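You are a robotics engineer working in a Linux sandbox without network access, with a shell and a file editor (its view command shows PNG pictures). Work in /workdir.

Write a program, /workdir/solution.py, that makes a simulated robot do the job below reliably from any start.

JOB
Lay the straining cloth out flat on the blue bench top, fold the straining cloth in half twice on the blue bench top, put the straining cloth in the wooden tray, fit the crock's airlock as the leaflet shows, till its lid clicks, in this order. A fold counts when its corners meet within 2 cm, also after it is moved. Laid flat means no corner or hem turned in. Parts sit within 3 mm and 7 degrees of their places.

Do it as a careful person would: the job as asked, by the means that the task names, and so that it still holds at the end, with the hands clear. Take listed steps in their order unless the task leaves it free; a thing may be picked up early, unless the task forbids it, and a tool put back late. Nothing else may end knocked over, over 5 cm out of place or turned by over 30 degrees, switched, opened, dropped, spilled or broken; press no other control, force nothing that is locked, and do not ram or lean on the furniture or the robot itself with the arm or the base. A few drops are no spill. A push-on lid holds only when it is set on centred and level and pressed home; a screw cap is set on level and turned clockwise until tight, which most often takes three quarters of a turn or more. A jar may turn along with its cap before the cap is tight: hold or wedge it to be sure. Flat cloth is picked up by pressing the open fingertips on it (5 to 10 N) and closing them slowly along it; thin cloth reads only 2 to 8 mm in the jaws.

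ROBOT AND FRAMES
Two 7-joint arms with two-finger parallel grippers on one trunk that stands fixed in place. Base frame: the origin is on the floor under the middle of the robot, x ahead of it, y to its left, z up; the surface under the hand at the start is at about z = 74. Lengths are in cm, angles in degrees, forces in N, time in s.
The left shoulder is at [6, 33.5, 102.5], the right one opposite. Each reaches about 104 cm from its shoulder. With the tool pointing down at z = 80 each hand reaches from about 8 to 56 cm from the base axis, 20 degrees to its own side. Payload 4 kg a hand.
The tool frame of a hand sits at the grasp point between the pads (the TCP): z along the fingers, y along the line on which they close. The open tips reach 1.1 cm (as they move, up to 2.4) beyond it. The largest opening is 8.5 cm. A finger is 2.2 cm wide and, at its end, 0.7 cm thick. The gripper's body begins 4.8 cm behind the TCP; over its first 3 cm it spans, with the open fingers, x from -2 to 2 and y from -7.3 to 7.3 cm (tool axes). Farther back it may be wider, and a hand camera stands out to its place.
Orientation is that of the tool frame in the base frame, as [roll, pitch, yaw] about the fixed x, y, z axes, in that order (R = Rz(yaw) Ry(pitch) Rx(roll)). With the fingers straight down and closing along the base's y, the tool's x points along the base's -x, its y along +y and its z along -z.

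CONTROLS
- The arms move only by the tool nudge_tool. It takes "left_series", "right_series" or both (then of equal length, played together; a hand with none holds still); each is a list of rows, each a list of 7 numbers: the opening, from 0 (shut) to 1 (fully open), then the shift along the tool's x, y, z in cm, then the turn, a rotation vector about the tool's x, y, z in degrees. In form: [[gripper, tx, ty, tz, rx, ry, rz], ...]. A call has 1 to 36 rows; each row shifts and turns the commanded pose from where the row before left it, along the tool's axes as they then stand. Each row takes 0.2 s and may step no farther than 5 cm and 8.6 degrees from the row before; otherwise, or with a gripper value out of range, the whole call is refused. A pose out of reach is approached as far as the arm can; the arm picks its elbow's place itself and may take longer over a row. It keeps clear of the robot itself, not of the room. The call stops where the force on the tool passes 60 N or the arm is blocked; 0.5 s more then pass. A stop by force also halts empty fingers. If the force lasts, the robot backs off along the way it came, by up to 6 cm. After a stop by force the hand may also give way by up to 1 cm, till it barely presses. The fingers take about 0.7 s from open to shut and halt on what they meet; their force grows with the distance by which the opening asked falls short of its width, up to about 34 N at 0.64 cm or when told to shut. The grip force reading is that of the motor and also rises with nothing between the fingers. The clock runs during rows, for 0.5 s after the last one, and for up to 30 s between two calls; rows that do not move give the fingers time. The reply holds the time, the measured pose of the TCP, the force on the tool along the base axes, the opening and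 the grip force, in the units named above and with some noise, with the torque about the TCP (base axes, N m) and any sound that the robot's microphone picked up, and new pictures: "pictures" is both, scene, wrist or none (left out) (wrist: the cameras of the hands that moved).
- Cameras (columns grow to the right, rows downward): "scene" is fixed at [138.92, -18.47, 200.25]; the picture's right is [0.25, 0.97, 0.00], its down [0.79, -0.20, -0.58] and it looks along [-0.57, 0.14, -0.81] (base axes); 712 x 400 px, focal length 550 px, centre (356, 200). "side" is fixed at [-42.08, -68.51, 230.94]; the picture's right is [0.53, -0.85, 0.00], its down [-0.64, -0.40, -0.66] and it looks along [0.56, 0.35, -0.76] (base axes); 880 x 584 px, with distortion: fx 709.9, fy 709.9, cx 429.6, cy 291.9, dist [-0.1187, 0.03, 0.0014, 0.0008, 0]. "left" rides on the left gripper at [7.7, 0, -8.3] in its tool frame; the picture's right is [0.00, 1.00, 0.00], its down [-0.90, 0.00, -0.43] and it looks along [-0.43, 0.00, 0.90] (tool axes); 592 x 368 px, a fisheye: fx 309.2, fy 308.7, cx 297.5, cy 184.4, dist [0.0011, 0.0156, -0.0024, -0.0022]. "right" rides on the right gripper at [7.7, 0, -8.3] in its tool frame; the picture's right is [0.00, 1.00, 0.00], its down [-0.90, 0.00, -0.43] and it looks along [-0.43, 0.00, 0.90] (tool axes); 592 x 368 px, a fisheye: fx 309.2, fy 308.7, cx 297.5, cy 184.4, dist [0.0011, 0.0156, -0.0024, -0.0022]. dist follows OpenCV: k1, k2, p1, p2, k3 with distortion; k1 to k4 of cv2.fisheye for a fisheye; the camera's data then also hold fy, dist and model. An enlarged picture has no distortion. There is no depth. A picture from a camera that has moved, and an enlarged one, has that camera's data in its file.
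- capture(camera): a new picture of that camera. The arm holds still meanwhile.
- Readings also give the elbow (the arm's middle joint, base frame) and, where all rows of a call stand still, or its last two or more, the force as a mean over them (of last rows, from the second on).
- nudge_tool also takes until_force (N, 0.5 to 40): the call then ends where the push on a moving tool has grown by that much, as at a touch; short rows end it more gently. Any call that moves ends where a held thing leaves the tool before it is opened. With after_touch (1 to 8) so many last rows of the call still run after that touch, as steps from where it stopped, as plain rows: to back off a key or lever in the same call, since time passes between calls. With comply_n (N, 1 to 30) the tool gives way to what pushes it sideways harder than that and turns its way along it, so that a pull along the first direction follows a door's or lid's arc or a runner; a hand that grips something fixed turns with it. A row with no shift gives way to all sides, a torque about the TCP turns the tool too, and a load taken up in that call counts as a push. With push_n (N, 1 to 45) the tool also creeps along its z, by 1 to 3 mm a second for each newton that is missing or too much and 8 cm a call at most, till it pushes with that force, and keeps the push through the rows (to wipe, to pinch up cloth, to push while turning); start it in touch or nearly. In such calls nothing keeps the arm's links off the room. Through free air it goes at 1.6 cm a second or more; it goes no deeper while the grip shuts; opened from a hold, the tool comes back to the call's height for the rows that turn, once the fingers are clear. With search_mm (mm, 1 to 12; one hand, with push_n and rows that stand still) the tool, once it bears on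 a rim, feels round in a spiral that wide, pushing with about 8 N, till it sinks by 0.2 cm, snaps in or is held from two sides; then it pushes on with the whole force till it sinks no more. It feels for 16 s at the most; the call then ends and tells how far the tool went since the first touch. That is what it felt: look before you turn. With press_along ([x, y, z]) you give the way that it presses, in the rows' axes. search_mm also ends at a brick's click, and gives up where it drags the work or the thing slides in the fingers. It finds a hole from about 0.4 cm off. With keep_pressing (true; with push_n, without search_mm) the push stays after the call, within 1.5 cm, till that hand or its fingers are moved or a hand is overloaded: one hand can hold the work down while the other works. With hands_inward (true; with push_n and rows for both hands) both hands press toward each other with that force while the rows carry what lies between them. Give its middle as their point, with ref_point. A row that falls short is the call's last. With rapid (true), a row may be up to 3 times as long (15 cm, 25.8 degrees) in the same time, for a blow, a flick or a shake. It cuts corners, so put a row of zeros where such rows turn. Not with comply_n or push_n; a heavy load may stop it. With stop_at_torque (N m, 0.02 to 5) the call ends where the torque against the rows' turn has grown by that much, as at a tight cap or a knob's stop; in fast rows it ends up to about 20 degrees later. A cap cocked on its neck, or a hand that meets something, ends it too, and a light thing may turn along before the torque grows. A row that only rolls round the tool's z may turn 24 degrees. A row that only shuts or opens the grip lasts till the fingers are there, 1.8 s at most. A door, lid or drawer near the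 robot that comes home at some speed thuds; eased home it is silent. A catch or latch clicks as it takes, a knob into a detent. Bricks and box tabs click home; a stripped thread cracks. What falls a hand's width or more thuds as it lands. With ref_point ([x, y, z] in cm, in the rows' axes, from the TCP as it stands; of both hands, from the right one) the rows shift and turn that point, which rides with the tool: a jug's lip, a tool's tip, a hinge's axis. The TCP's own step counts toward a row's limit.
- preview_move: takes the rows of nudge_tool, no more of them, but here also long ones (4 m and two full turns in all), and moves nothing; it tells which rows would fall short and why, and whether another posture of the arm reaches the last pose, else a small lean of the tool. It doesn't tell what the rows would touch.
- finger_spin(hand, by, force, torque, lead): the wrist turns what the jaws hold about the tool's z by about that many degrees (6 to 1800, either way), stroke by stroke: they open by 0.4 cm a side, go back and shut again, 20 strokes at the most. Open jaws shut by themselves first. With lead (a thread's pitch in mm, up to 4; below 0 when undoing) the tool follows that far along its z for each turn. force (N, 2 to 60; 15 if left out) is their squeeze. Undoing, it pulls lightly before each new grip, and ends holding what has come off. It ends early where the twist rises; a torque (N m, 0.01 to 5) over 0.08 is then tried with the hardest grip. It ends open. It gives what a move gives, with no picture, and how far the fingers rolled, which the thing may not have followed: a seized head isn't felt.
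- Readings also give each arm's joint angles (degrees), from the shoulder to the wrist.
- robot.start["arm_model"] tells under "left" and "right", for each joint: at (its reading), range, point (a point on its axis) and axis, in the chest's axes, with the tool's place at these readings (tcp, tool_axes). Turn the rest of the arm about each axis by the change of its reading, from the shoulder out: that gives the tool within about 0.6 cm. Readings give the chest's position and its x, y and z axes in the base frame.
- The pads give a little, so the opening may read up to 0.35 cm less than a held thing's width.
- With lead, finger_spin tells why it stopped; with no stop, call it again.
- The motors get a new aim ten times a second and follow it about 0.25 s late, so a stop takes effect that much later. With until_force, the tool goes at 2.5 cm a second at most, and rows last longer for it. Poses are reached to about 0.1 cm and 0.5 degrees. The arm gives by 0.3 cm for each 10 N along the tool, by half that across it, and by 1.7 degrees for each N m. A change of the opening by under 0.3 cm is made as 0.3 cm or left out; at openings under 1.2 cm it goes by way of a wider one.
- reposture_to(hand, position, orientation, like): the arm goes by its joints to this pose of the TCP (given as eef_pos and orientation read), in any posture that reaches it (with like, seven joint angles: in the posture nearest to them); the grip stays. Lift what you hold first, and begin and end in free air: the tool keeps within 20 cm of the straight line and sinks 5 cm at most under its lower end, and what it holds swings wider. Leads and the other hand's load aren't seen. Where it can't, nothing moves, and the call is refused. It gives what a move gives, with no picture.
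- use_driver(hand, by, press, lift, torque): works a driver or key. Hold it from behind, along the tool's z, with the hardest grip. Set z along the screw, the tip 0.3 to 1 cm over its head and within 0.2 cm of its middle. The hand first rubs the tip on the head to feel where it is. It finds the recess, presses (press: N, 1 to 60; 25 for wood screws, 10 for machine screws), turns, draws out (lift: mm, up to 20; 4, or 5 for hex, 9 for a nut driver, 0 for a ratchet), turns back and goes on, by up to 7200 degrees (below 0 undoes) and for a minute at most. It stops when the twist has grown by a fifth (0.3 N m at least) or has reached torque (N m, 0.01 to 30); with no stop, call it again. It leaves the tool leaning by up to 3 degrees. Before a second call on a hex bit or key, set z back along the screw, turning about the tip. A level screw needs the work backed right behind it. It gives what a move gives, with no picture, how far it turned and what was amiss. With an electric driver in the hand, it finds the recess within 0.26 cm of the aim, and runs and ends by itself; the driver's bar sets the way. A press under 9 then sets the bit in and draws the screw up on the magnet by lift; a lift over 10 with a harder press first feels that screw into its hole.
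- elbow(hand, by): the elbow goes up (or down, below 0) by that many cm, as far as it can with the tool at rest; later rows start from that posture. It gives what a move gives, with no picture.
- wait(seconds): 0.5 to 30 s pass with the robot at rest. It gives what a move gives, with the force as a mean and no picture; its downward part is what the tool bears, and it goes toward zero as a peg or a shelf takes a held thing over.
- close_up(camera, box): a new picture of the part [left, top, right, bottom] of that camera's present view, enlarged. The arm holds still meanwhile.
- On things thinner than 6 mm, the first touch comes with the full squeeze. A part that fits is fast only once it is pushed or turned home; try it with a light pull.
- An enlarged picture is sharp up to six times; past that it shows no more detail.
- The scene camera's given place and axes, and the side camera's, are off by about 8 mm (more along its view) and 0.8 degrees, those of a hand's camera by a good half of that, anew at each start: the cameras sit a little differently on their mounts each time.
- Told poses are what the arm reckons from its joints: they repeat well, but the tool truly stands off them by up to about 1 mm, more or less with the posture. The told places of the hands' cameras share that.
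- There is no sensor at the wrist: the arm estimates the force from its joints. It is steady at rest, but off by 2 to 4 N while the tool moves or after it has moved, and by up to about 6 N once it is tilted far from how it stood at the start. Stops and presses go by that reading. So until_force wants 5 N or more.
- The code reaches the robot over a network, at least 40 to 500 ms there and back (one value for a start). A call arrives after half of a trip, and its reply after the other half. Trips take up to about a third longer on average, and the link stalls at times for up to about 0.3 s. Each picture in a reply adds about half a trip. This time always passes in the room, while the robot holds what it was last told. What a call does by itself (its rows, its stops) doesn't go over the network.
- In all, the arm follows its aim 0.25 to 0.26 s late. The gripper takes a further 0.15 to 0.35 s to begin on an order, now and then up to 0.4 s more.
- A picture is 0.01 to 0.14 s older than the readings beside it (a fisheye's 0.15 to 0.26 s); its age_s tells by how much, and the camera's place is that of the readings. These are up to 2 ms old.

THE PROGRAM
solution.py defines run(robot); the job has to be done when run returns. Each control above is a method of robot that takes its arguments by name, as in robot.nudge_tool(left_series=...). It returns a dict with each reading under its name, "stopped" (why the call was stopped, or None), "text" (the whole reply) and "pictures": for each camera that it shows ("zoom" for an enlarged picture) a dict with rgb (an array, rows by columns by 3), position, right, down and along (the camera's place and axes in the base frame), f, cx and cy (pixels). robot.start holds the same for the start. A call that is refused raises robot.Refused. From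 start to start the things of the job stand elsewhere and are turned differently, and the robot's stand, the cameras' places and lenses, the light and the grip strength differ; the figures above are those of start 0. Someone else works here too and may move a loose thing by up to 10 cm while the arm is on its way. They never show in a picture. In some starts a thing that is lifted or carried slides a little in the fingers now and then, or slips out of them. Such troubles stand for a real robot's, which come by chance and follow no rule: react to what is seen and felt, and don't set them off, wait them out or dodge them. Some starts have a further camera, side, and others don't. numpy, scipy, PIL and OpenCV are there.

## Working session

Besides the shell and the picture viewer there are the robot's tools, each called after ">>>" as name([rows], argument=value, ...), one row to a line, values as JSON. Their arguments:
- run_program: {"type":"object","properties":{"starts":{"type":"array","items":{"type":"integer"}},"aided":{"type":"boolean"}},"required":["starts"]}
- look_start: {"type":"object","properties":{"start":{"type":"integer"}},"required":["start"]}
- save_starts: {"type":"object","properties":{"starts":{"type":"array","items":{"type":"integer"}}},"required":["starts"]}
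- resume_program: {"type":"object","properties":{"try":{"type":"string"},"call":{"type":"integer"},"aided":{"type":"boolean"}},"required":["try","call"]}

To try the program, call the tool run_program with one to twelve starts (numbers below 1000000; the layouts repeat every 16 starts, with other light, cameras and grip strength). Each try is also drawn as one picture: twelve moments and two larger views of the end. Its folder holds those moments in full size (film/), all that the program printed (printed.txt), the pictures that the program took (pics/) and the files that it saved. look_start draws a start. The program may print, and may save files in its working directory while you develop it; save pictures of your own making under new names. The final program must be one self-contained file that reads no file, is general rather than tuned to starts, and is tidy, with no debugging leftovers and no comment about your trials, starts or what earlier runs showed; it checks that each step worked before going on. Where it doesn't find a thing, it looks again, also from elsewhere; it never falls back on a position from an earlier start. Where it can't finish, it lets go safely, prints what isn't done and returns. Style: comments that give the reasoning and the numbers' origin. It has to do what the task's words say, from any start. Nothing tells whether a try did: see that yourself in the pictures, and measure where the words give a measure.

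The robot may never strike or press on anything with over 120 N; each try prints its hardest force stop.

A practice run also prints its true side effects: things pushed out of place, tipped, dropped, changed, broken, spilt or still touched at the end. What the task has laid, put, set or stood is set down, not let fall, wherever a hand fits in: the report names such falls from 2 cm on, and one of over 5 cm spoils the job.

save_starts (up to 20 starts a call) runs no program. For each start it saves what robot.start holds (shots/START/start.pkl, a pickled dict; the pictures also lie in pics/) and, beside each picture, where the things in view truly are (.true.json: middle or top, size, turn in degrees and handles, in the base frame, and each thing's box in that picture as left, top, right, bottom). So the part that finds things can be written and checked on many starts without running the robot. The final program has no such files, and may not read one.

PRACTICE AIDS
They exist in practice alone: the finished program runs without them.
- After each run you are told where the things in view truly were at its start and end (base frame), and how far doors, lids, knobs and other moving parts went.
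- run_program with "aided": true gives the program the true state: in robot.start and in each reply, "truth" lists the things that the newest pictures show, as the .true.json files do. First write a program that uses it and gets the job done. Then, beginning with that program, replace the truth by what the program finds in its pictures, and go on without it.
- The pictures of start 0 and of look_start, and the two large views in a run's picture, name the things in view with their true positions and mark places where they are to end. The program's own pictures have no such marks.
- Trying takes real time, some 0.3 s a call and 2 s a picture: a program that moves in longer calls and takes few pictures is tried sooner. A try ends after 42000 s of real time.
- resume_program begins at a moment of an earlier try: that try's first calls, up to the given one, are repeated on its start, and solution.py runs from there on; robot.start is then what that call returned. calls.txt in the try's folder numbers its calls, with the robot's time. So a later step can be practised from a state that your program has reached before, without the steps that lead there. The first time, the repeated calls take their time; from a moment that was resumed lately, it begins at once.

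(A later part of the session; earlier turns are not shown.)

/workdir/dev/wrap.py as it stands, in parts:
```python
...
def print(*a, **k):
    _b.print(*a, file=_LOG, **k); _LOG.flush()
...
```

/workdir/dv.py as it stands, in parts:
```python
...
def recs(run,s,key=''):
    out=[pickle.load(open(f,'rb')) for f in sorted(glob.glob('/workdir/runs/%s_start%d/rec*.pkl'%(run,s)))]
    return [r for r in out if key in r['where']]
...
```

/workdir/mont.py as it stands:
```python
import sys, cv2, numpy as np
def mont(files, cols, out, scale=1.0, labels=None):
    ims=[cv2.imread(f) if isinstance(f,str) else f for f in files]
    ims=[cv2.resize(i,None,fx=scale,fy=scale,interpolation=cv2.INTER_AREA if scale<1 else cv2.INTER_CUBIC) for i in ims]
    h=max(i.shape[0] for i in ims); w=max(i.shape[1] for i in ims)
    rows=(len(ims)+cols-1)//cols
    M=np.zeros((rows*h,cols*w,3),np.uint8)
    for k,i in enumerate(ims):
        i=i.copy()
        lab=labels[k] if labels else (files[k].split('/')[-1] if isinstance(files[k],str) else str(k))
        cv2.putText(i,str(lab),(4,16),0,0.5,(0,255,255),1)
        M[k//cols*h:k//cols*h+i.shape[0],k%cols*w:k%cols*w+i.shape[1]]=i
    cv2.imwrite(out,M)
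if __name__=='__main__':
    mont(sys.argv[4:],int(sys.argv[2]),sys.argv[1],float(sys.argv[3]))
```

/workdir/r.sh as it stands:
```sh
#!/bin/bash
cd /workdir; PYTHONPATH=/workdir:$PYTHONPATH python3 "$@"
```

```bash
cd /workdir; cat src/i_airlock.py src/j_run.py
```

```text
# ---------------------------------------------------------------------------------------------- the airlock

# In the leaflet's order. Sizes as measured in the pictures: edges are the circles that show (radius, depth under
# the top), and grip is how far under the top the fingertips go. A part's foot meets its seat at the height entry.
# From there it is lowered by sink, has found the hole if it goes by engaged, and then has its top at home.
Part = namedtuple('Part', 'edges height grip seat entry sink engaged home push')
NECK = Part([(1.89, 0), (1.465, 0)], *[None] * 6, NECK_TOP, 0)
RING = Part([(2.8, 0), (2.1, 0), (2.8, 1.0)], 1.1, 1.0, NECK, NECK_TOP, 2.3, 1.6, 87.9, 0)
BUNG = Part([(1.8, 0), (0.51, 0.08), (1.8, 1.2)], 2.8, 1.25, NECK, NECK_TOP, 1.7, 0.6, 90.4, 15)
CUP = Part([(1.69, 0), (1.39, 0), (1.69, 4.2)], 6.4, 3.0, BUNG, 90.4, 2.3, 1.2, 94.6, 28)
FLOAT = Part([(0.945, 0), (0.945, 4.0)], 4.0, 1.2, CUP, 95.2, 2.9, 2.0, 95.6, 0)
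LID = Part([(2.09, 0), (2.09, 2.2)], 2.2, 1.8, CUP, 94.6, 0.75, 0.2, 96.2, 40)
PARTS = {'ring': RING, 'bung': BUNG, 'cup': CUP, 'float': FLOAT, 'lid': LID}

WAISTS = {'bung': (1.2, 1.45), 'cup': (4.2, 0.55)}      # how far under the top they narrow, and to what radius
UNDERSIDES = {'bung': (1.3, 1.4, 1.5), 'float': (0.6, 0.68), 'lid': (1.65, 1.72, 1.8)}      # radii that show there

SURE = 0.55                             # support of circles that are really there is 0.6 to 0.95
AZIMUTHS = range(-105, 106, 15)         # what the last joint allows all over the bench

# A part in the left hand: the middle of its top and its axis in the tool frame, and the tool's axes for fitting it.
Hold = namedtuple('Hold', 'top axis R')


def width_of(part):
    return 2 * part.edges[0][0]


def gripping(part, top, R):
    """The waypoint that has an upright part in the middle of the pads, 1.3 cm behind their tips."""
    way = above(top[:2] + 1.3 * R[:2, 2], top[2] - part.grip - TOP, R, width_of(part))
    return way._replace(gap=width_of(part) + 1.6)


def lying(plan, name):
    """The middle of a part on its side and the way from its foot to its top, by matching its shadow picture.

    Of the float and the lid, which end is which doesn't show.
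    """
    part, own = PARTS[name], coloured_like(plan, name)
    if part is CUP:
        own &= ~coloured_like(plan, 'float')
    wide, narrow = WAISTS.get(name, (part.height, 0))
    size = 5 * plan.density
    offsets, best = np.stack(np.mgrid[-size:size + 1, -size:size + 1], -1) / plan.density, None
    for angle in range(0, 360, 4):
        along, aside = np.moveaxis(spun(offsets, -angle), -1, 0)
        radius = np.where(along > part.height / 2 - wide, width_of(part) / 2, narrow)
        shape = (abs(along) < part.height / 2) & (abs(aside) < radius)
        score = cv2.filter2D(own * np.float32(2) - 1, -1, np.float32(shape / shape.sum()),
                             borderType=cv2.BORDER_CONSTANT)
        if best is None or score.max() > best[0]:
            best = (score.max(), plan.points.reshape(-1, 2)[score.argmax()], heading(angle))
    return (np.r_[best[1], plan.z], np.r_[best[2], 0]) if best[0] > 0.5 else None


def upside_down(picture, centre, name):
    """Whether the circle shows that only the part's underside has."""
    support = max((find_round(picture, centre, [(radius, 0)], 0.15).support for radius in UNDERSIDES.get(name, [])),
                  default=0)
    print('UNDER', name, support)  #DEV
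    return support > SURE


class Airlock:
    """The left hand fits the parts one by one, looking at part and seat in the same picture pose."""

    def __init__(self, site):
        self.site, self.arms, self.eyes = site, site.arms, site.eyes
        self.fitted, self.taken_from, self.picture = [], None, None

    def go(self, ways, step=4.8, within=0.6):
        self.arms.go({'left': ways}, step, within)

    def play(self, ways, step=4.8, **options):
        return self.arms.play({'left': ways}, step, **options)

    def over(self, way, z):
        """The waypoint straight over this one, leaning away from the shoulder if arm or wrist need it."""
        tip = np.r_[(way.p + TIP * way.R[:, 2])[:2], z]
        R, axis = within_reach('left', tip, way.R), np.cross(tip - shoulder('left'), UP)
        return min((tip_at(tip, turned(axis, lean) @ R, way.gap) for lean in (0, 10, 20, 30)),
                   key=lambda each: cramp('left', each) + 3 * strain('left', each))

    def locate(self, guess, edges, reach, rise=0.0, **how):
        """A round top near guess. Its height is taken as guessed, unless its size in the picture says otherwise."""
        self.picture = self.eyes.enlarged('left', guess, edges[0][0] + reach + 0.6 * (edges[-1][1] + rise) + 0.5)
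        circle = find_round(self.picture, guess, edges, reach, **how)
        if rise:
            free = find_round(self.picture, guess, edges, reach, rise, **how)
            if abs(free.centre[2] - guess[2]) > 0.3 and free.support > circle.support + 0.05:
                circle = free
        note_round(guess, circle, free if rise else None)  #DEV
        return circle

    def awkwardness(self, way, name):
        """Rises where the arm is strained or the hand comes within 1.5 cm of a thing, the wall or the leaflet."""
        bench, things = self.site.bench, self.site.things
        posts = posts_of({other: xy for other, xy in things.items() if other != name})
        posts += [(*self.site.tray.centre, 0.7 * TRAY_SIDE, TRAY_TOP), (*Arms.REST['right'].p[:2], 12, 140)]
        centres, radii = hand_balls(way)
        x, y, z = centres.T
        room = (np.minimum(bench.left - 0.8 - y, bench.edge + LEAFLET - x + (z - TOP) / 2) - radii).min()
        if way.p[2] < NECK_TOP:
            room = min(room, clearance(way, posts + [(*things['crock'], 2.1, LID.home)]))
        return 3 * strain('left', way) + 0.15 * cramp('left', way) + 2 * max(0, 1.5 - room)

    def fitting_axes(self, name, lean):
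        """Cost and tool axes of the best way to come at the crock with the fingers leaning so."""
        part, options = PARTS[name], []
        top = np.r_[self.site.things['crock'], part.entry + part.height + 2]
        for azimuth in AZIMUTHS:
            way = gripping(part, top, downward(azimuth, lean))
            look = self.looking(part, Hold(way.R.T @ (top - way.p), None, way.R))
            options.append((self.awkwardness(way, name) + self.awkwardness(look, name) + 0.004 * abs(azimuth), way.R))
        return min(options, key=lambda option: option[0])

    def come_over(self, way):
        here = Way(self.arms.p['left'], self.arms.R['left'])
        self.go([self.arms.raised('left', 84), self.over(here, 99) if here.p[2] < 101 else None, self.over(way, 99)])
        self.arms.lift_elbow('left', 40)
        self.go([way._replace(p=way.p + 9 * UP), Way()])

    def reach_standing(self, name):
        """Come over a part and look. Returns the grip's waypoint and the hold, if the part stands on one end."""
        part, options = PARTS[name], []
        top = np.r_[self.site.things[name], TOP + part.height]
        for lean in range(0, 41, 5):
            cost, fitting = self.fitting_axes(name, lean)
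            for azimuth in AZIMUTHS:
                way = gripping(part, top, downward(azimuth, lean))
                options.append((cost + self.awkwardness(way, name) + 3 * strain('left', way._replace(p=way.p + 9 * UP))
                                + 0.03 * abs(lean - 10) + 0.003 * angle_between(way.R, fitting), way, fitting))
        _, way, fitting = min(options, key=lambda option: option[0])
        self.come_over(way)
        circle = self.locate(top, part.edges, 1.6)
        if circle.support < SURE + 0.05:                # the rounded end of a lying part gets up to 0.55
            return None
        way = gripping(part, circle.centre, way.R)
        return way, Hold(way.R.T @ (circle.centre - way.p), way.R.T @ UP, fitting)

    def find_lying(self, name):
        middle = np.r_[self.site.things[name], TOP + width_of(PARTS[name]) / 2]
        self.eyes.aim({'left': self.eyes.viewpoint('left', np.r_[middle[:2] - (2, 0), 104])})
        found = lying(Plan(self.eyes.enlarged('left', middle, 8), middle, 8, middle[2]), name)
        if found is None:
            raise Trouble('the %s is not where it was seen' % name)
        return found

    def lying_cup_grip(self, middle, axis):
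        """Fingers that lean toward a lying cup's stem can stand it up over the crock. Returns cost, grip and hold."""
        top, options = middle + axis * CUP.height / 2, []
        for lean in range(20, 51, 5):
            cost, fitting = self.fitting_axes('cup', 90 - lean)
            R = downward(angle_of(axis), -lean)
            way = Way(top - 1.8 * axis - 0.1 * UP - 1.6 * R[:, 2], R, width_of(CUP) + 1.6)
            cost += self.awkwardness(way, 'cup') + 0.02 * abs(lean - 40) + max(0, abs(angle_of(axis)) - 105)
            options.append((cost, way, Hold(R.T @ (top - way.p), R.T @ axis, fitting)))
        return min(options, key=lambda option: option[0])

    def easy_place(self, name, lean, azimuths=AZIMUTHS):
        """The free spot, and the azimuth, at which the hand is most at ease with the fingers leaning so."""
        edge, right, left = self.site.bench
        posts = posts_of({other: xy for other, xy in self.site.things.items() if other != name})
        spots = [xy for xy in grid(15, 5) + (edge + 22, (left + right) / 2 + 15)
                 if min(distance(xy, post[:2]) - post[2] for post in posts) > 5.5]
        return min(((xy, azimuth) for xy in spots for azimuth in azimuths),
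                   key=lambda place: 0.005 * abs(place[1]) + sum(
                       self.awkwardness(above(place[0], 0.3, downward(place[1], each), 5), name) for each in (0, lean)))

    def shift_part(self, name, middle, axis, R0, xy, R1):
        """Take a part across its body with the tool's axes R0, set it down at xy with R1. Returns middle and axis."""
        part, new_axis = PARTS[name], R1 @ R0.T @ axis
        new_middle = np.r_[xy, TOP + (part.height if abs(new_axis[2]) > 0.5 else width_of(part)) / 2]
        ends = ((middle, R0), (new_middle, R1))
        # The fingertips go as far past the middle as the bench lets them, before and after.
        beyond = min(1, *((place[2] - TOP - 0.25 - FINGER_HALF * abs(R[2, 0])) / -R[2, 2] for place, R in ends))
        take, put = (Way(place + (beyond - tip_length(width_of(part))) * R[:, 2], R, width_of(part) + 1.6)
                     for place, R in ends)
        self.come_over(take)
        self.grip(name, take)
        self.come_over(put._replace(gap=None))
        self.go([Way(put.p + 0.7 * UP)], 2.5, 0.3)
        self.play([Way(put.p - 0.1 * UP)], 0.25, until_force=6)
        self.taken_from = None
        self.play([Way(gap=put.gap), Way(), self.arms.shifted('left', 4 * UP)], 1.5)
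        self.site.things[name] = xy
        return new_middle, new_axis

    def put_right(self, name, middle, axis):
        """Take a fallen part from above to where there is room, and there turn it up by a quarter.

        The cup stands badly on its stem, so it is only laid ready for the fingers. Returns the new axis.
        """
        firsts = AZIMUTHS if axis[2] < -0.5 else [a for a in (angle_of(axis), angle_of(-axis)) if abs(a) <= 105]
        first, lean = min(((first, lean) for first in firsts for lean in (0, -15, 15, 30)), key=lambda how: (
            self.awkwardness(above(middle[:2], 0.3, downward(*how), 5), name) + 0.02 * abs(how[1])))
        leans = (-40, 50) if heading(first) @ axis[:2] > 0 else (50, -40)       # toward the foot, in both cases
        if name == 'cup' and leans[0] > 0:
            xy, azimuth = self.easy_place(name, 0, (-105, 105))
        else:
            xy, azimuth = self.easy_place(name, leans[0])
        middle, axis = self.shift_part(name, middle, axis, downward(first, lean), xy, downward(azimuth, lean))
        if name != 'cup':
            if abs(axis[2]) < 0.5:                      # it may have rolled
                middle, seen = self.find_lying(name)
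                axis = seen * np.sign(seen @ axis)
                azimuth += wrap(angle_of(axis) - azimuth, 180)
            xy, second = self.easy_place(name, leans[1])
            axis = self.shift_part(name, middle, axis, downward(azimuth, leans[0]), xy, downward(second, leans[1]))[1]
        self.arms.rest(['left'])
        return axis

    def reach(self, name, may_have_fallen):
        """Returns the grip's waypoint and the hold. A part that has fallen over is first put right."""
        laid = UP
        for _ in range(6 if name in self.site.things else 0):
            found = laid[2] > 0.5 and self.reach_standing(name)
            if found:
                middle, axis = found[0].p + found[0].R @ found[1].top, -UP
                if not (may_have_fallen and upside_down(self.picture, middle, name)):
                    return found
                middle[2] -= PARTS[name].height / 2
            else:
                middle, axis = self.find_lying(name)
                if name == 'cup':
                    cost, way, hold = self.lying_cup_grip(middle, axis)
                    if cost < 4:
                        self.come_over(way)
                        return way, hold
                elif axis @ laid < -0.5:
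                    axis = -axis
            laid, may_have_fallen = self.put_right(name, middle, axis), True
        raise Trouble('the %s is not to be had' % name)

    def holds(self, part):
        """The pads and the rubber give, so a grip reads up to 0.45 cm under the part's width."""
        return -0.6 < self.arms.gap('left') - width_of(part) < 0.3 and self.arms.opening['left'] < width_of(part)

    def grip(self, name, way):
        part = PARTS[name]
        self.go([way._replace(p=way.p + (part.grip + 1) * UP)], 2.5, 0.3)
        if not self.play([way], 0.5, until_force=12):
            self.play([Way(gap=width_of(part) + 0.5), Way(gap=width_of(part) - 0.8), Way(rows=2)])
        if not self.holds(part):
            raise Trouble('the fingers missed the %s' % name)
        self.taken_from = way

    def pick(self, name, may_have_fallen):
        way, hold = self.reach(name, may_have_fallen)
        self.grip(name, way)
        shift = way.R.T @ (way.p - self.arms.pose('left').p)
        return hold._replace(top=(hold.top + shift) * (1, 0, 1))    # the jaws centre it

    def looking(self, part, hold):
        """The pose with the part 2.5 cm higher than its seat and so far back that it doesn't hide it."""
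        camera, top = hold.R @ CAMERA, hold.R @ hold.top
        ahead = unit(np.cross(UP, hold.R[:, 1]))
        rim = top + ahead * width_of(part) / 2 - camera
        shadow = (rim * (1 + (part.height + 2.5) / -rim[2]) + camera - top) @ ahead
        back = max(5, shadow + 2.5)
        return Way(np.r_[self.site.things['crock'], part.entry + part.height + 2.5] - ahead * back - top, hold.R)

    def sight(self, name, hold):
        """Returns the hold as the camera sees it, and the middle of the seat."""
        part = PARTS[name]
        for _ in range(2):
            self.go([self.looking(part, hold), Way()], 3.5, 0.4)
            if not self.holds(part):
                raise Trouble('the %s slipped out' % name)
            p, R = self.arms.pose('left')[:2]
            held = self.locate(p + R @ hold.top, part.edges, 0.8, 1.2, axis=R @ hold.axis, tilt=9 * (part is CUP),
                               squeezed=R[:, 1] * (part is BUNG))
            if held.support > SURE - 0.1:
                tilted = held.axis @ R @ hold.axis < math.cos(math.radians(1.5))    # less is the picture's noise
                hold = hold._replace(top=R.T @ (held.centre - p), axis=R.T @ held.axis if tilted else hold.axis)
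            seat = self.locate(np.r_[self.site.things['crock'], part.seat.home], part.seat.edges, 1.5)
            if seat.support > SURE:
                self.site.things['crock'] = seat.centre[:2]
                return hold, seat.centre[:2]
            self.site.see_things(self.fitted + [name], None)
        raise Trouble('the seat of the %s is not to be seen' % name)

    def insert(self, name, hold):
        """Lower the part until it touches. If that is on the rim, look again and try a little to the side."""
        part, arms = PARTS[name], self.arms
        for aside in ((0, 0), (0, 0), (0.15, 0), (-0.15, 0), (0, 0.15), (0, -0.15)):
            hold, seat = self.sight(name, hold)
            R = Rot.align_vectors([UP], [hold.R @ hold.axis])[0].as_matrix() @ hold.R
            foot = hold.top - part.height * hold.axis

            def foot_now():
                p, axes = arms.pose('left')[:2]
                return p + axes @ foot

            self.go([Way(np.r_[seat, part.entry + z] - R @ foot, R) for z in (2.5, 0.7)] + [Way()], 2, 0.3)
            error = np.r_[seat + aside, part.entry + 0.7] - foot_now()      # the arm's own, about 1 mm
            self.play([arms.shifted('left', error - UP * z) for z in (0, 0.7 + part.sink)], 0.25, until_force=6)
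            print('sunk', name, np.round(part.entry - foot_now()[2], 2), np.round(error, 2))  #DEV
            if not self.holds(part):
                raise Trouble('the %s slipped out' % name)
            if part.entry - foot_now()[2] > part.engaged:
                return hold
            self.play([Way(np.r_[arms.p['left'][:2], self.looking(part, hold).p[2]])], 1.5)
        raise Trouble('the %s does not go in' % name)

    def push(self, force):
        """Push straight down and ease off. Returns whether something clicked."""
        self.play([Way(rows=10)], push_n=force, press_along=(-self.arms.R['left'][2]).tolist())
        heard = any(sound in self.arms.last['text'] for sound in ('snap', 'click'))
        self.play([Way(self.arms.pose('left').p)])
        return heard

    def seat_home(self, name, hold):
        """Push the part home, let go and look. What still stands proud is pressed with the fingertips."""
        part, arms = PARTS[name], self.arms
        clicked = part.push and self.push(part.push)
        self.taken_from = None
        self.play([Way(gap=width_of(part) + 1.3), Way(), arms.shifted('left', 2 * UP - 2 * arms.R['left'][:, 2])], 1.5)
        for attempt in range(3):
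            look = self.looking(part, hold)
            self.go([arms.raised('left', look.p[2]), look._replace(gap=width_of(part) + 2), Way()], 3)
            xy = self.site.things['crock']
            top = self.locate(np.r_[xy, part.home], [edge for edge in part.edges if edge[1] < 3], 0.8, 1.5)
            if top.support < SURE:
                raise Trouble('the %s is not on the crock' % name)
            if top.centre[2] < part.home + 0.3 and (clicked or attempt or part is not LID):
                return
            if part.push:
                R = within_reach('left', top.centre, downward(angle_of(np.cross(UP, hold.R[:, 1])), 10))
                self.go([Way(gap=0)] + [touching(xy, top.centre[2] - TOP + z, R) for z in (5, 1.2)], 3, 0.3)
                clicked = self.push(40)
                self.play([arms.shifted('left', 4 * UP)])
        raise Trouble('the %s is not home' % name)

    def put_back(self, part):
        """Set a part that is still in the hand down where it was, and open."""
        arms, way = self.arms, self.taken_from
        if way and self.holds(part):
            self.play([arms.raised('left', 106), self.over(way, 102)._replace(gap=None), Way(way.p + 2 * UP, way.R)], 3)
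            self.play([Way(way.p)], 0.5, until_force=8)
        self.taken_from = None
        self.play([Way(gap=width_of(part) + 1.6), Way(), arms.shifted('left', 5 * UP)], 2)

    def fit(self, name):
        part, arms = PARTS[name], self.arms
        for attempt in range(4):
            try:
                if arms.flipped('left'):
                    self.play([arms.raised('left', 108)])       # well over the airlock, as the hand may sink
                    arms.rest(['left'])
                if attempt or not self.fitted:
                    self.site.see_things(self.fitted)
                hold = self.pick(name, attempt > 0)
                look, here = self.looking(part, hold), Way(arms.p['left'], arms.R['left'])
                self.go([arms.shifted('left', 3 * UP), self.over(here, look.p[2] - 1),
                         look._replace(p=look.p + 1.5 * UP)], 3.5)
                arms.lift_elbow('left', 40)
                self.seat_home(name, self.insert(name, hold))
                self.fitted.append(name)
                self.site.things.pop(name, None)
                return
            except Trouble as trouble:
                print('Fitting the airlock:', trouble)
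                self.put_back(part)
        raise Trouble('the %s could not be fitted' % name)


# -------------------------------------------------------------------------------------------------- the job

def put_cloth_away(site, to_do):
    """The tray stands where the cloth has to be spread, so it waits in the back corner and is then put back."""
    home, work = site.tray, ClothWork(site)
    corner = (site.bench.edge + 55, site.bench.right + 12.8)
    print('lane', work.lane, 'bench', site.bench, site.tray, site.things)  #DEV
    try:
        for _ in range(3):
            try:
                site.move_tray(corner, 0, site.heap.rim)
                to_do.update(CLOTH_STEPS)
                flat = work.lay_flat()
                to_do.discard(CLOTH_STEPS[0])
                packet = work.fold_twice(flat)
                to_do.discard(CLOTH_STEPS[1])
                work.put_in_tray(packet)
                to_do.discard(CLOTH_STEPS[2])
                return
            except Trouble as trouble:
                print('Starting over with the cloth:', trouble)
                work.lay_down()
        raise Trouble('three goes at the cloth failed')
    finally:
        site.move_tray(home.centre, home.angle)


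CLOTH_STEPS = ['lay the cloth flat', 'fold it twice', 'put it in the tray']
AIRLOCK_STEPS = {name: 'fit the ' + name for name in PARTS}


def run(robot):
    site, steps = Site(robot), CLOTH_STEPS + list(AIRLOCK_STEPS.values())
    to_do = set(steps)
    try:
        site.survey()
        put_cloth_away(site, to_do)
        site.arms.rest()
        airlock = Airlock(site)
        for name, step in AIRLOCK_STEPS.items():
            airlock.fit(name)
            to_do.discard(step)
        print('Done.')
    except (Trouble, robot.Refused) as trouble:
        print('Stopped: %s. Not done: %s.' % (trouble, ', '.join(step for step in steps if step in to_do)))
    site.arms.play({hand: [site.arms.raised(hand, 104), Arms.REST[hand]] for hand in HANDS})
```

```bash
cd /workdir; cat dev/wrap.py; cat dev/x16.py; cat mk.sh; cat lg.sh; cat dv.py; cat t9.py; ls runs | tail -15
```

```text
# ================================================================= development wrapper
import pickle, traceback, sys as _sys, time as _time, builtins as _b
np.set_printoptions(precision=2, suppress=True, linewidth=220)
_LOG = open('log.txt', 'w'); _REC = []; _P = None
def print(*a, **k):
    _b.print(*a, file=_LOG, **k); _LOG.flush()
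def _where():
    f = _sys._getframe(2); names = []
    while f and f.f_code.co_name != 'run':
        if f.f_code.co_name not in ('play', 'go', 'aim', 'call', '<lambda>', '_run'): names.append(f.f_code.co_name)
        f = f.f_back
    return '<'.join(names[:3])
class Proxy:
    def __init__(s, robot):
        s.r, s.start, s.Refused, s.n, s.T, s.t = robot, robot.start, robot.Refused, 0, {}, 0
        s.truth(robot.start); s.last = robot.start
    def truth(s, r):
        s.now = {t['name'] + ('_top' if 'top' in t else ''): t for t in r.pop('truth', [])}; s.T.update(s.now)
    def __getattr__(s, name):
        def call(**k):
            s.n += 1; w = _where()
            if name == 'close_up' and 'see_cloth' in w and s.last['time'] > CLOTH_CAP: raise TimeoutError('cloth cap')
            if s.last['time'] > CAP: raise TimeoutError('cap')
            try: r = getattr(s.r, name)(**k)
            except s.r.Refused as e:
                print('  #%d %s %s REFUSED %s' % (s.n, name, w, str(e)[:300])); raise
            if r.get('pictures'):
                s.truth(r); _REC.append(dict(n=s.n, where=w, pictures=r['pictures'], truth=s.now, pose={h: (s.last[h + '_eef_pos'], s.last[h + '_orientation'], s.last[h + '_finger_gap']) for h in HANDS}))
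                pickle.dump(_REC[-1], open('rec%03d.pkl' % s.n, 'wb')); _REC.pop()
                print('  #%d %s %s' % (s.n, name, w))
            elif 'left_eef_pos' in r:
                s.last = r; hs = [h for h in HANDS if h + '_series' in k or k.get('hand') == h]
                extra = [l[:230] for l in r['text'].split('\n') if l and not l.startswith(('left_', 'right_', 'time', 'chest', 'left joints', 'right joints', 'stops so far'))]
                print('  #%d t%.1f %s' % (s.n, r['time'], w), *['%s p%s F%s g%.2f/%d J%s' % (h[0], np.round(r[h + '_eef_pos'], 1).tolist(), np.round(r[h + '_contact_force']).astype(int).tolist(), r[h + '_finger_gap'], r[h + '_gripper_force'], np.round(r[h + '_joint angles']).astype(int).tolist()) for h in hs], *extra, sep=' | ')
            return r
        return call
def _cloth():
    t = _P.now.get('straining cloth')
    return 'TRUE %s top %s open %s' % (t['own_corners'], t['top_z'], t['lies_open']) if t else 'no truth'
def peek(tag):
    if not PEEK: return
    cam = 'side' if 'side' in _P.start['pictures'] else 'scene'
    _P.capture(camera=cam); print('PEEK', tag, _cloth())
def note(cloth, outline):
    print('SEEN', cloth and 'open %.2f' % cloth.open, outline and 'angle %.1f size %s gaps %s sides %s spill %.1f corners %s' % (outline.angle, outline.size, outline.gaps.round(1), (sides_of(outline) - np.tile(outline.size[::-1], 2)).round(1), outline.spill, outline.corners.round(1).tolist()), '\n    ', _cloth())
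    if cloth is not None and _P.n:
        P = cloth.plan; im = P.rgb.copy(); px = lambda p: tuple(((p - P.origin) * P.density).astype(int)[::-1].tolist())
        for p in cloth.rim[::4]: cv2.circle(im, px(p), 1, (0, 0, 0), -1)
        for k in range(4 if outline else 0): cv2.line(im, px(outline.corners[k]), px(outline.corners[k - 1]), (0, 255, 0), 1)
        cv2.imwrite('c%03d.jpg' % _P.n, im[::-1, ::-1, ::-1])
def note_round(guess, circle, free):
    near = sorted((t for t in _P.now.values() if 'foot_top_z' in t), key=lambda t: distance(np.r_[t['centre'][:2], t['foot_top_z'][1]], guess))[:1]
    print('ROUND guess', np.array(guess), 'got', circle.centre, 'axis', circle.axis, '%.2f' % circle.support, free and ('free', free.centre, round(float(free.support), 2)), [(t['name'], t['centre'], t['foot_top_z'], t['tilt']) for t in near])
_run, _cloth_job = run, put_cloth_away
def put_cloth_away(site, to_do):
    try:
        if DO_CLOTH: _cloth_job(site, to_do)
    except Exception:
        print('CLOTH FAILED', traceback.format_exc())
    print('CLOTH END', _P.last['time'], to_do, _P.T.get('straining cloth'))
def run(robot):
    global _P
    _P = Proxy(robot)
    try: _run(_P)
    except Exception: print('CRASH', traceback.format_exc())
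    print('END', _P.last['time'])
PEEK = DO_CLOTH = True

CLOTH_CAP, CAP = 430, 620

CLOTH_CAP, CAP = 600, 720
def _layout():
    c = _P.T['cider crock']['centre']
    return {(73, 21): 4, (70, 44): 5}.get(next((k for k in ((73, 21), (70, 44)) if distance(k, c[:2]) < 2.5), None))
_PLAN = {4: dict(bung='flip', cup='lay', lid='drop'), 5: dict(ring='drop', bung='drop', float='flip', lid='flip')}
_pca = put_cloth_away
def put_cloth_away(site, to_do):
    print('LAYOUT', _layout())
    if _layout() is None: _pca(site, to_do)
_pick = Airlock.pick
def pick(self, name, fallen):
    how = _PLAN.get(_layout(), {}).pop(name, None)
    if not how: return _pick(self, name, fallen)
    print('SETUP', name, how)
    way, hold = self.reach_standing(name); middle = way.p + way.R @ hold.top - UP * PARTS[name].height / 2
    if how == 'drop':
        self.grip(name, way); self.go([Way(way.p + 7 * UP, turned(LEFT, -15) @ way.R)]); self.taken_from = None
    elif how == 'lay':
        xy, az = self.easy_place(name, -40)
        middle, _ = self.shift_part(name, middle, UP, way.R, xy, downward(az, math.degrees(math.asin(way.R[2, 0]))))
        xy, az2 = self.easy_place(name, 50)
        self.shift_part(name, middle, UP, downward(az, -40), xy, downward(az2, 50)); self.arms.rest(['left'])
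    else:
        laid = self.put_right(name, middle, -UP)
        middle, axis = self.find_lying(name); print('LYING', middle, axis, laid, _P.now.get({'bung': 'rubber bung', 'float': 'yellow float', 'lid': 'red airlock lid'}[name]))
        self.put_right(name, middle, axis * np.sign(axis @ laid))
    raise Trouble('set up')
Airlock.pick = pick
_fl = Airlock.find_lying
def find_lying(self, name):
    r = _fl(self, name); print('FOUND LYING', name, r, [t for k, t in _P.now.items() if k.endswith(name)]); return r
Airlock.find_lying = find_lying
#!/bin/bash
# mk.sh dev [extra.py] | final
cd /workdir
if [ "$1" = final ]; then cat src/*.py | grep -v '#DEV$' > solution.py; else cat src/*.py dev/wrap.py $2 > solution.py; fi
python3 -m py_compile solution.py && wc -l solution.py; awk 'length>120{print FILENAME": "FNR}' src/*.py
#!/bin/bash
# usage: lg.sh RUN START  -> non-move lines + brief moves
grep -v -E '^  #[0-9]+ (capture|close_up)' runs/$1_start$2/log.txt | awk '/^  #/{ if ($0 ~ /stopped|REFUSED|short/) print substr($0,1,60) " ... " substr($0, index($0,"stopped"), 160); else {w=$3; split(w,a,"<"); k=a[1] "<" a[2]; if (k!=last) printf "%s %s %s\n", $1,$2,w; last=k}; next} {print substr($0,1,230)}'
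import pickle,glob,sys,os,numpy as np,cv2
sys.path.insert(0,'/workdir')
from mont import mont
for _f in sorted(glob.glob('/workdir/src/*.py')): exec(compile(open(_f).read(),_f,'exec'))
def pose_of(d,gap=8.52):
    r=np.array(d['right']);dn=np.array(d['down']);al=np.array(d['along'])
    A=np.c_[[0,1,0],[-0.903,0,-0.43],[-0.43,0,0.903]]
    R=np.c_[r,dn,al]@np.linalg.inv(A); u,_,vt=np.linalg.svd(R); R=u@vt
    return Way(np.array(d['position'])-R@CAMERA,R,gap)
def truth(rep):
    return {t['name'] + ('_top' if 'top' in t else ''): t for t in rep.get('truth',[])}
_C={}
def old(run,s):
    R=pickle.load(open('/workdir/runs/%s_start%d/rec.pkl'%(run,s),'rb')); D=dict(R); T={}
    for t,r in R[:10 if run=='012' else 2][::-1]: T.update(truth(r))
    f='/tmp/err_%s_%d.pkl'%(run,s)
    if os.path.exists(f): E=pickle.load(open(f,'rb'))
    else:
        E={}
        for h in HANDS:
            ds=[r['pictures'][h] for t,r in R if t.endswith(h) and h in r['pictures']]
            E[h]=mount_error(dict(ds[0],rgb=np.mean([d['rgb'] for d in ds],0)),pose_of(ds[0]))
        pickle.dump(E,open(f,'wb'))
    return R,T,E
S012=[0,1,2,3,4,5,7,8,9,11,13,14]; S011=[0,1,2,3,4,5,6,7,8,10,11,14]
def show(im): return np.ascontiguousarray(im[::-1,::-1,::-1])
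def rec(run,s,n): return pickle.load(open('/workdir/runs/%s_start%d/rec%03d.pkl'%(run,s,n),'rb'))
def recs(run,s,key=''):
    out=[pickle.load(open(f,'rb')) for f in sorted(glob.glob('/workdir/runs/%s_start%d/rec*.pkl'%(run,s)))]
    return [r for r in out if key in r['where']]
def pose_in(r,h):
    p,o,g=r['pose'][h]; return Way(np.array(p),Rot.from_euler('xyz',o,degrees=True).as_matrix(),g)
def errs(run,s):
    f='/tmp/err_%s_%d.pkl'%(run,s)
    if not os.path.exists(f):
        R=recs(run,s,'whole<survey'); E={}
        for h in HANDS:
            ds=[r for r in R if h in r['pictures']]
            E[h]=mount_error(dict(ds[-1]['pictures'][h],rgb=np.mean([d['pictures'][h]['rgb'] for d in ds],0)),pose_in(ds[-1],h))
        pickle.dump(E,open(f,'wb'))
    return pickle.load(open(f,'rb'))
def pic_of(run,s,r,h=None):
    k=next(iter(r['pictures'])); h=h or (k if k in HANDS else min(HANDS,key=lambda h:distance(r['pose'][h][0],r['pictures'][k]['position'])))
    return Picture(r['pictures'][k],pose_in(r,h),errs(run,s)[h])
LAY=pickle.load(open('/tmp/layouts.pkl','rb'))
def bench_of(s):
    tb=LAY[s%16]['blue bench top_top']['top']; return Bench(tb[0]-34.8,tb[1]-62.8,tb[1]+62.8)
from dv import *
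ims=[]
for s in (23,28):
    R=[r for r in recs('016',s,'see_tray')][:4]
    for r in R:
        p=pic_of('016',s,r); ims.append(p.rgb[:,:,::-1])
        print(s,r['n'],find_tray(p,bench_of(s)), r['truth'].get('wooden tray_top',{}).get('top'))
cv2.imwrite('v/a.png',np.vstack([np.hstack(ims[i:i+2]) for i in range(0,8,2)]))
015_start6
015_start7
015_start8
016_start16
016_start17
016_start18
016_start20
016_start21
016_start22
016_start23
016_start25
016_start27
016_start28
016_start29
016_start31
```

```bash
cd /workdir; ./lg.sh 016 20 | cut -c1-200 | head -150
```

```text
#1 t3.4 survey
#2 t6.8 rest<survey
#4 t17.2 survey
crock 0.67 ring 0.85 lid 0.88 block 0.83 bung 0.46 cup 0.88 float 0.88   #10 t27.3 measure_edge<survey | r p[39.2, -14.2, 89.5] F[1, 0, 1] g8.51/0 J[25, 17, -11, 120, 16, 36, -48]
LAYOUT 4
#12 t30.9 rest
#13 t33.0 see_things<fit
crock 0.67 ring 0.76 lid 0.88 block 0.82 bung 0.47 cup 0.88 float 0.88   #17 t39.9 come_over<reach_standing<reach | l p[49.9, 16.2, 101.4] F[-1, 0, 0] g7.24/0 J[19, 18, -5, 92, 6, 61, -27]
#18 t41.8 come_over<reach_standing<reach
ROUND guess [49.97 16.21 75.1 ] got [50.07 16.23 75.1 ] axis [0. 0. 1.] 0.72 None [('green neck ring', [50.2, 16.3, 74.5], [74.0, 75.1], 0)]
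#20 t43.9 grip<pick<pick
#23 t51.2 fit
#24 t52.5 sight<insert<fit
ROUND guess [68.3  20.34 92.82] got [68.39 20.3  92.82] axis [0.01 0.   1.  ] 0.76 ('free', array([68.39, 20.3 , 92.81]), 0.76) [('green neck ring', [68.5, 20.3, 92.3], [91.7, 92.8], 0)]
ROUND guess [73.25 20.26 89.2 ] got [73.18 20.64 89.2 ] axis [0. 0. 1.] 0.80 None [('cider crock', [73.3, 20.7, 81.6], [74.0, 89.2], 0)]
#27 t55.8 insert<fit
sunk ring 2.39 [-0.06 -0.11  0.  ]
#29 t61.6 seat_home<fit
ROUND guess [73.18 20.64 87.9 ] got [73.14 20.58 87.9 ] axis [0. 0. 1.] 0.79 ('free', array([73.14, 20.58, 87.89]), 0.79) [('green neck ring', [73.2, 20.6, 87.3], [86.8, 87.9], 0)]
SETUP bung flip
#32 t66.6 come_over<reach_standing<pick
ROUND guess [68.79 45.13 76.8 ] got [68.96 45.32 76.8 ] axis [0. 0. 1.] 0.85 None [('rubber bung', [69.1, 45.4, 75.4], [74.0, 76.8], 0)]
#35 t73.3 come_over<shift_part<put_right
#37 t76.7 grip<shift_part<put_right
#40 t86.5 come_over<shift_part<put_right
#42 t90.3 shift_part<put_right<pick
#45 t97.8 come_over<shift_part<put_right
#47 t101.2 grip<shift_part<put_right
#50 t114.7 come_over<shift_part<put_right
#52 t118.3 shift_part<put_right<pick
  #55 t122.0 shift_part<put_right<pick | l p[45.3, -0.2, 77. ... stopped in row 3 (left hand): the force on the tool changed by as much as was asked; the commanded pose now lies on the row's line, as 
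#57 t128.4 rest<put_right<pick
#58 t131.9 find_lying<find_lying<pick
FOUND LYING bung (array([43.47,  0.34, 75.8 ]), array([1., 0., 0.])) [{'name': 'rubber bung', 'centre': [43.4, 0.3, 75.6], 'size': [3.5, 3.5, 2.8], 'yaw': -85.0, 'tilt': 68, 'foot_top_z': [73.4, 77.8]
LYING [43.47  0.34 75.8 ] [1. 0. 0.] [-1.  0. -0.] {'name': 'rubber bung', 'centre': [43.4, 0.3, 75.6], 'size': [3.5, 3.5, 2.8], 'yaw': -85.0, 'tilt': 68, 'foot_top_z': [73.4, 77.8]}
#60 t135.9 come_over<shift_part<put_right
#62 t139.4 grip<shift_part<put_right
#65 t146.5 come_over<shift_part<put_right
#67 t150.8 shift_part<put_right<pick
#70 t158.5 find_lying<find_lying<put_right
FOUND LYING bung (array([64.27,  0.84, 75.8 ]), array([-0.67, -0.74,  0.  ])) [{'name': 'rubber bung', 'centre': [64.1, 0.8, 75.7], 'size': [3.5, 3.5, 2.8], 'yaw': -76.0, 'tilt': 69, 'foot_top_z': [73
#72 t162.5 come_over<shift_part<put_right
#74 t166.1 grip<shift_part<put_right
#77 t179.4 come_over<shift_part<put_right
#79 t183.0 shift_part<put_right<pick
  #80 t184.6 shift_part<put_right<pick | l p[45.2, -0.1, 77. ... stopped in row 4 (left hand): the force on the tool changed by as much as was asked; the commanded pose now lies on the row's line, as 
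#82 t190.8 rest<put_right<pick
Fitting the airlock: set up
#83 t194.0 put_back<fit
#84 t196.1 see_things<fit
crock 0.52 lid 0.88 block 0.83 bung 0.26 cup 0.88 float 0.88   #88 t203.6 come_over<reach_standing<reach | l p[65.5, 8.7, 101.4] F[-2, 1, 0] g5.20/0 J[23, 42, -3, 52, 6, 77, -26]
#89 t206.1 come_over<reach_standing<reach
ROUND guess [65.68  8.66 76.8 ] got [65.06  8.61 76.8 ] axis [0. 0. 1.] 0.34 None [('green neck ring', [73.2, 20.6, 87.3], [86.8, 87.9], 0)]
#91 t209.2 find_lying<find_lying<reach
Fitting the airlock: the bung is not where it was seen
#93 t213.4 put_back<fit
#94 t215.5 see_things<fit
crock 0.52 lid 0.88 block 0.82 bung 0.25 cup 0.88 float 0.88   #98 t222.0 come_over<reach_standing<reach | l p[65.5, 8.8, 101.4] F[-1, 0, 0] g5.20/0 J[22, 42, -6, 52, 8, 78, -26]
#99 t223.8 come_over<reach_standing<reach
ROUND guess [65.68  8.76 76.8 ] got [65.06  8.47 76.8 ] axis [0. 0. 1.] 0.35 None [('green neck ring', [73.2, 20.6, 87.3], [86.8, 87.9], 0)]
#101 t226.9 find_lying<find_lying<reach
Fitting the airlock: the bung is not where it was seen
#103 t230.3 put_back<fit
#104 t233.1 see_things<fit
crock 0.52 lid 0.88 block 0.83 bung 0.26 cup 0.88 float 0.88   #108 t241.1 come_over<reach_standing<reach | l p[65.5, 8.8, 101.5] F[-2, -2, -1] g5.20/0 J[21, 42, -8, 52, 10, 78, -28]
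#109 t242.8 come_over<reach_standing<reach
ROUND guess [65.68  8.66 76.8 ] got [65.04  8.61 76.8 ] axis [0. 0. 1.] 0.35 None [('green neck ring', [73.2, 20.6, 87.3], [86.8, 87.9], 0)]
#111 t246.7 find_lying<find_lying<reach
Fitting the airlock: the bung is not where it was seen
#113 t250.1 put_back<fit
Stopped: the bung could not be fitted. Not done: lay the cloth flat, fold it twice, put it in the tray, fit the bung, fit the cup, fit the float, fit the lid.
#114 t253.3 |
END 253.3
```

```bash
cd /workdir; ./lg.sh 016 21 | cut -c1-220 | head -150
```

```text
#1 t3.2 survey
crock 0.57 ring 0.77 lid 0.88 block 0.81 bung 0.47 cup 0.87 float 0.88   #7 t11.9 measure_edge<survey | r p[39.2, -16.2, 89.5] F[-1, 0, 1] g8.51/0 J[47, 16, 20, 122, -1, 34, -28]
LAYOUT 5
#9 t14.1 rest
#10 t15.9 see_things<fit
crock 0.71 ring 0.81 lid 0.84 block 0.83 bung 0.47 cup 0.66 float 0.88 SETUP ring drop
#14 t20.9 come_over<reach_standing<pick
ROUND guess [50.05 29.35 75.1 ] got [49.74 29.34 75.1 ] axis [0. 0. 1.] 0.67 None [('green neck ring', [49.8, 29.3, 74.5], [74.0, 75.1], 0)]
#17 t24.2 grip<pick<fit
#20 t29.2 pick<fit
Fitting the airlock: set up
#21 t31.3 put_back<fit
#22 t34.1 see_things<fit
crock 0.71 ring 0.8 lid 0.84 block 0.83 bung 0.47 cup 0.66 float 0.88   #26 t39.4 come_over<reach_standing<reach | l p[50.6, 29.7, 101.4] F[0, 1, 2] g7.23/0 J[4, 16, 6, 95, -10, 63, 52]
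#27 t41.1 come_over<reach_standing<reach
ROUND guess [50.7  29.49 75.1 ] got [50.45 29.54 75.1 ] axis [0. 0. 1.] 0.67 None [('green neck ring', [50.5, 29.5, 74.5], [74.0, 75.1], 0)]
UNDER ring 0
#29 t42.7 grip<pick<pick
#32 t49.7 fit
#33 t50.8 sight<insert<fit
ROUND guess [65.35 44.82 92.75] got [65.36 44.78 92.75] axis [0. 0. 1.] 0.73 ('free', array([65.36, 44.78, 92.75]), 0.73) [('green neck ring', [65.4, 44.8, 92.2], [91.6, 92.8], 0)]
ROUND guess [70.34 44.71 89.2 ] got [69.8  44.04 89.2 ] axis [0. 0. 1.] 0.76 None [('cider crock', [69.9, 44.1, 81.6], [74.0, 89.2], 0)]
#36 t53.2 insert<fit
sunk ring 2.4 [-0.04 -0.08  0.07]
#38 t58.5 seat_home<fit
ROUND guess [69.8  44.04 87.9 ] got [69.88 44.03 87.9 ] axis [0. 0. 1.] 0.78 ('free', array([69.88, 44.03, 87.92]), 0.78) [('green neck ring', [69.9, 44.1, 87.3], [86.8, 87.9], 0)]
SETUP bung drop
#41 t62.4 come_over<reach_standing<pick
ROUND guess [58.55 52.17 76.8 ] got [58.32 52.29 76.8 ] axis [0. 0. 1.] 0.84 None [('rubber bung', [58.3, 52.3, 75.4], [74.0, 76.8], 0)]
#44 t65.5 grip<pick<fit
#47 t71.0 pick<fit
Fitting the airlock: set up
#48 t73.1 put_back<fit
#49 t76.2 see_things<fit
crock 0.49 lid 0.84 block 0.83 bung 0.46 cup 0.67 float 0.88   #53 t81.6 come_over<reach_standing<reach | l p[66.2, 53.4, 101.1] F[-1, 1, 2] g5.25/0 J[-19, 36, 12, 67, -23, 65, 50]
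#54 t83.8 come_over<reach_standing<reach
ROUND guess [66.47 53.19 76.8 ] got [67.02 54.37 76.8 ] axis [0. 0. 1.] 0.41 None [('rubber bung', [66.2, 53.7, 75.6], [72.9, 78.3], 68)]
#56 t86.3 find_lying<find_lying<reach
FOUND LYING bung (array([66.37, 53.59, 75.8 ]), array([ 0.67, -0.74,  0.  ])) [{'name': 'rubber bung', 'centre': [66.2, 53.7, 75.6], 'size': [3.5, 3.5, 2.8], 'yaw': -125.0, 'tilt': 68, 'foot_top_z': [72.9, 78.3]}]
#58 t89.8 come_over<shift_part<put_right
#60 t92.7 grip<shift_part<put_right
  #61 t94.7 grip<shift_part<put_right | l p[66.8, 53.6, 78.0 ... stopped in row 5 (left hand): the force on the tool changed by as much as was asked; the commanded pose now lies on the row's line, as far along as the too
Fitting the airlock: the fingers missed the bung
#62 t96.4 put_back<fit
#63 t100.0 see_things<fit
crock 0.5 lid 0.84 block 0.83 bung 0.46 cup 0.67 float 0.88   #69 t107.3 come_over<reach_standing<reach | l p[66.0, 53.2, 101.3] F[0, 1, 2] g5.25/0 J[-5, 38, 40, 68, -41, 71, 60]
#70 t109.5 come_over<reach_standing<reach
ROUND guess [66.47 53.19 76.8 ] got [67.02 54.37 76.8 ] axis [0. 0. 1.] 0.41 None [('rubber bung', [66.2, 53.7, 75.6], [72.9, 78.3], 68)]
#72 t111.8 find_lying<find_lying<reach
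FOUND LYING bung (array([66.37, 53.59, 75.8 ]), array([ 0.67, -0.74,  0.  ])) [{'name': 'rubber bung', 'centre': [66.2, 53.7, 75.6], 'size': [3.5, 3.5, 2.8], 'yaw': -125.0, 'tilt': 68, 'foot_top_z': [72.9, 78.3]}]
#74 t114.9 come_over<shift_part<put_right
#76 t117.9 grip<shift_part<put_right
  #77 t119.8 grip<shift_part<put_right | l p[66.3, 53.7, 78. ... stopped in row 5 (left hand): the force on the tool changed by as much as was asked; the commanded pose now lies on the row's line, as far along as the too
Fitting the airlock: the fingers missed the bung
#78 t121.5 put_back<fit
#79 t125.2 see_things<fit
crock 0.49 lid 0.82 block 0.83 bung 0.46 cup 0.67 float 0.88   #83 t130.8 come_over<reach_standing<reach | l p[66.2, 53.0, 101.3] F[0, 2, 2] g5.25/0 J[-2, 40, 45, 68, -45, 73, 62]
#84 t132.3 lift_elbow<come_over<reach_standing
#85 t134.6 come_over<reach_standing<reach
ROUND guess [66.56 53.14 76.8 ] got [66.98 54.38 76.8 ] axis [0. 0. 1.] 0.40 None [('rubber bung', [66.2, 53.7, 75.6], [72.9, 78.3], 68)]
#87 t136.8 find_lying<find_lying<reach
FOUND LYING bung (array([66.36, 53.64, 75.8 ]), array([ 0.67, -0.74,  0.  ])) [{'name': 'rubber bung', 'centre': [66.2, 53.7, 75.6], 'size': [3.5, 3.5, 2.8], 'yaw': -125.0, 'tilt': 68, 'foot_top_z': [72.9, 78.3]}]
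#89 t140.3 come_over<shift_part<put_right
#91 t143.3 grip<shift_part<put_right
  #92 t145.2 grip<shift_part<put_right | l p[66.4, 53.6, 78. ... stopped in row 5 (left hand): the force on the tool changed by as much as was asked; the commanded pose now lies on the row's line, as far along as the too
Fitting the airlock: the fingers missed the bung
#93 t146.9 put_back<fit
Stopped: the bung could not be fitted. Not done: lay the cloth flat, fold it twice, put it in the tray, fit the bung, fit the cup, fit the float, fit the lid.
#94 t150.0 |
END 150.0
```

```bash
cd /workdir; cat > t10.py <<'E'
from dv import *
ims=[]
for s,ns in ((20,None),(21,None)):
    R=recs('016',s)
    for r in R:
        k=next(iter(r['pictures']))
        if 'find_lying' in r['where'] or 'see_things' in r['where'] and len(ims)%1==0:
            print(s,r['n'],r['where'],[(t['name'],t['centre'],t.get('tilt')) for n,t in r['truth'].items() if 'bung' in n or 'ring' in n])
E
./r.sh t10.py
```

```text
20 14 whole<see_things<fit [('green neck ring', [50.2, 16.3, 74.5], 0), ('rubber bung', [69.1, 45.4, 75.4], 0)]
20 16 whole<see_things<fit [('green neck ring', [50.2, 16.3, 74.5], 0), ('rubber bung', [69.1, 45.4, 75.4], 0)]
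20 59 enlarged<find_lying<find_lying [('green neck ring', [73.2, 20.6, 87.3], 0), ('rubber bung', [43.4, 0.3, 75.6], 68)]
20 71 enlarged<find_lying<find_lying [('green neck ring', [73.2, 20.6, 87.3], 0), ('rubber bung', [64.1, 0.8, 75.7], 69)]
20 85 whole<see_things<fit [('green neck ring', [73.2, 20.6, 87.3], 0), ('rubber bung', [44.8, -0.8, 75.5], 176)]
20 87 whole<see_things<fit [('green neck ring', [73.2, 20.6, 87.3], 0), ('rubber bung', [44.8, -0.8, 75.5], 176)]
20 92 enlarged<find_lying<find_lying [('green neck ring', [73.2, 20.6, 87.3], 0), ('rubber bung', [44.8, -0.8, 75.5], 176)]
20 95 whole<see_things<fit [('green neck ring', [73.2, 20.6, 87.3], 0), ('rubber bung', [44.8, -0.8, 75.5], 176)]
20 97 whole<see_things<fit [('green neck ring', [73.2, 20.6, 87.3], 0), ('rubber bung', [44.8, -0.8, 75.5], 176)]
20 102 enlarged<find_lying<find_lying [('green neck ring', [73.2, 20.6, 87.3], 0), ('rubber bung', [44.8, -0.8, 75.5], 176)]
20 105 whole<see_things<fit [('green neck ring', [73.2, 20.6, 87.3], 0), ('rubber bung', [44.8, -0.8, 75.5], 176)]
20 107 whole<see_things<fit [('green neck ring', [73.2, 20.6, 87.3], 0), ('rubber bung', [44.8, -0.8, 75.5], 176)]
20 112 enlarged<find_lying<find_lying [('green neck ring', [73.2, 20.6, 87.3], 0), ('rubber bung', [44.8, -0.8, 75.5], 176)]
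21 11 whole<see_things<fit [('green neck ring', [49.8, 29.3, 74.5], 0), ('rubber bung', [58.3, 52.3, 75.4], 0)]
21 13 whole<see_things<fit [('green neck ring', [49.8, 29.3, 74.5], 0), ('rubber bung', [58.3, 52.3, 75.4], 0)]
21 23 whole<see_things<fit [('green neck ring', [50.5, 29.5, 74.5], 0), ('rubber bung', [58.3, 52.3, 75.4], 0)]
21 25 whole<see_things<fit [('green neck ring', [50.5, 29.5, 74.5], 0), ('rubber bung', [58.3, 52.3, 75.4], 0)]
21 50 whole<see_things<fit [('green neck ring', [69.9, 44.1, 87.3], 0), ('rubber bung', [66.2, 53.7, 75.6], 68)]
21 52 whole<see_things<fit [('green neck ring', [69.9, 44.1, 87.3], 0), ('rubber bung', [66.2, 53.7, 75.6], 68)]
21 57 enlarged<find_lying<find_lying [('green neck ring', [69.9, 44.1, 87.3], 0), ('rubber bung', [66.2, 53.7, 75.6], 68)]
21 66 whole<see_things<fit [('green neck ring', [69.8, 44.0, 87.3], 0), ('rubber bung', [66.2, 53.7, 75.6], 68)]
21 68 whole<see_things<fit [('green neck ring', [69.8, 44.0, 87.3], 0), ('rubber bung', [66.2, 53.7, 75.6], 68)]
21 73 enlarged<find_lying<find_lying [('green neck ring', [69.8, 44.0, 87.3], 0), ('rubber bung', [66.2, 53.7, 75.6], 68)]
21 80 whole<see_things<fit [('green neck ring', [69.8, 44.0, 87.3], 0), ('rubber bung', [66.2, 53.7, 75.6], 68)]
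21 82 whole<see_things<fit [('green neck ring', [69.8, 44.0, 87.3], 0), ('rubber bung', [66.2, 53.7, 75.6], 68)]
21 88 enlarged<find_lying<find_lying [('green neck ring', [69.8, 44.0, 87.3], 0), ('rubber bung', [66.2, 53.7, 75.6], 68)]
```

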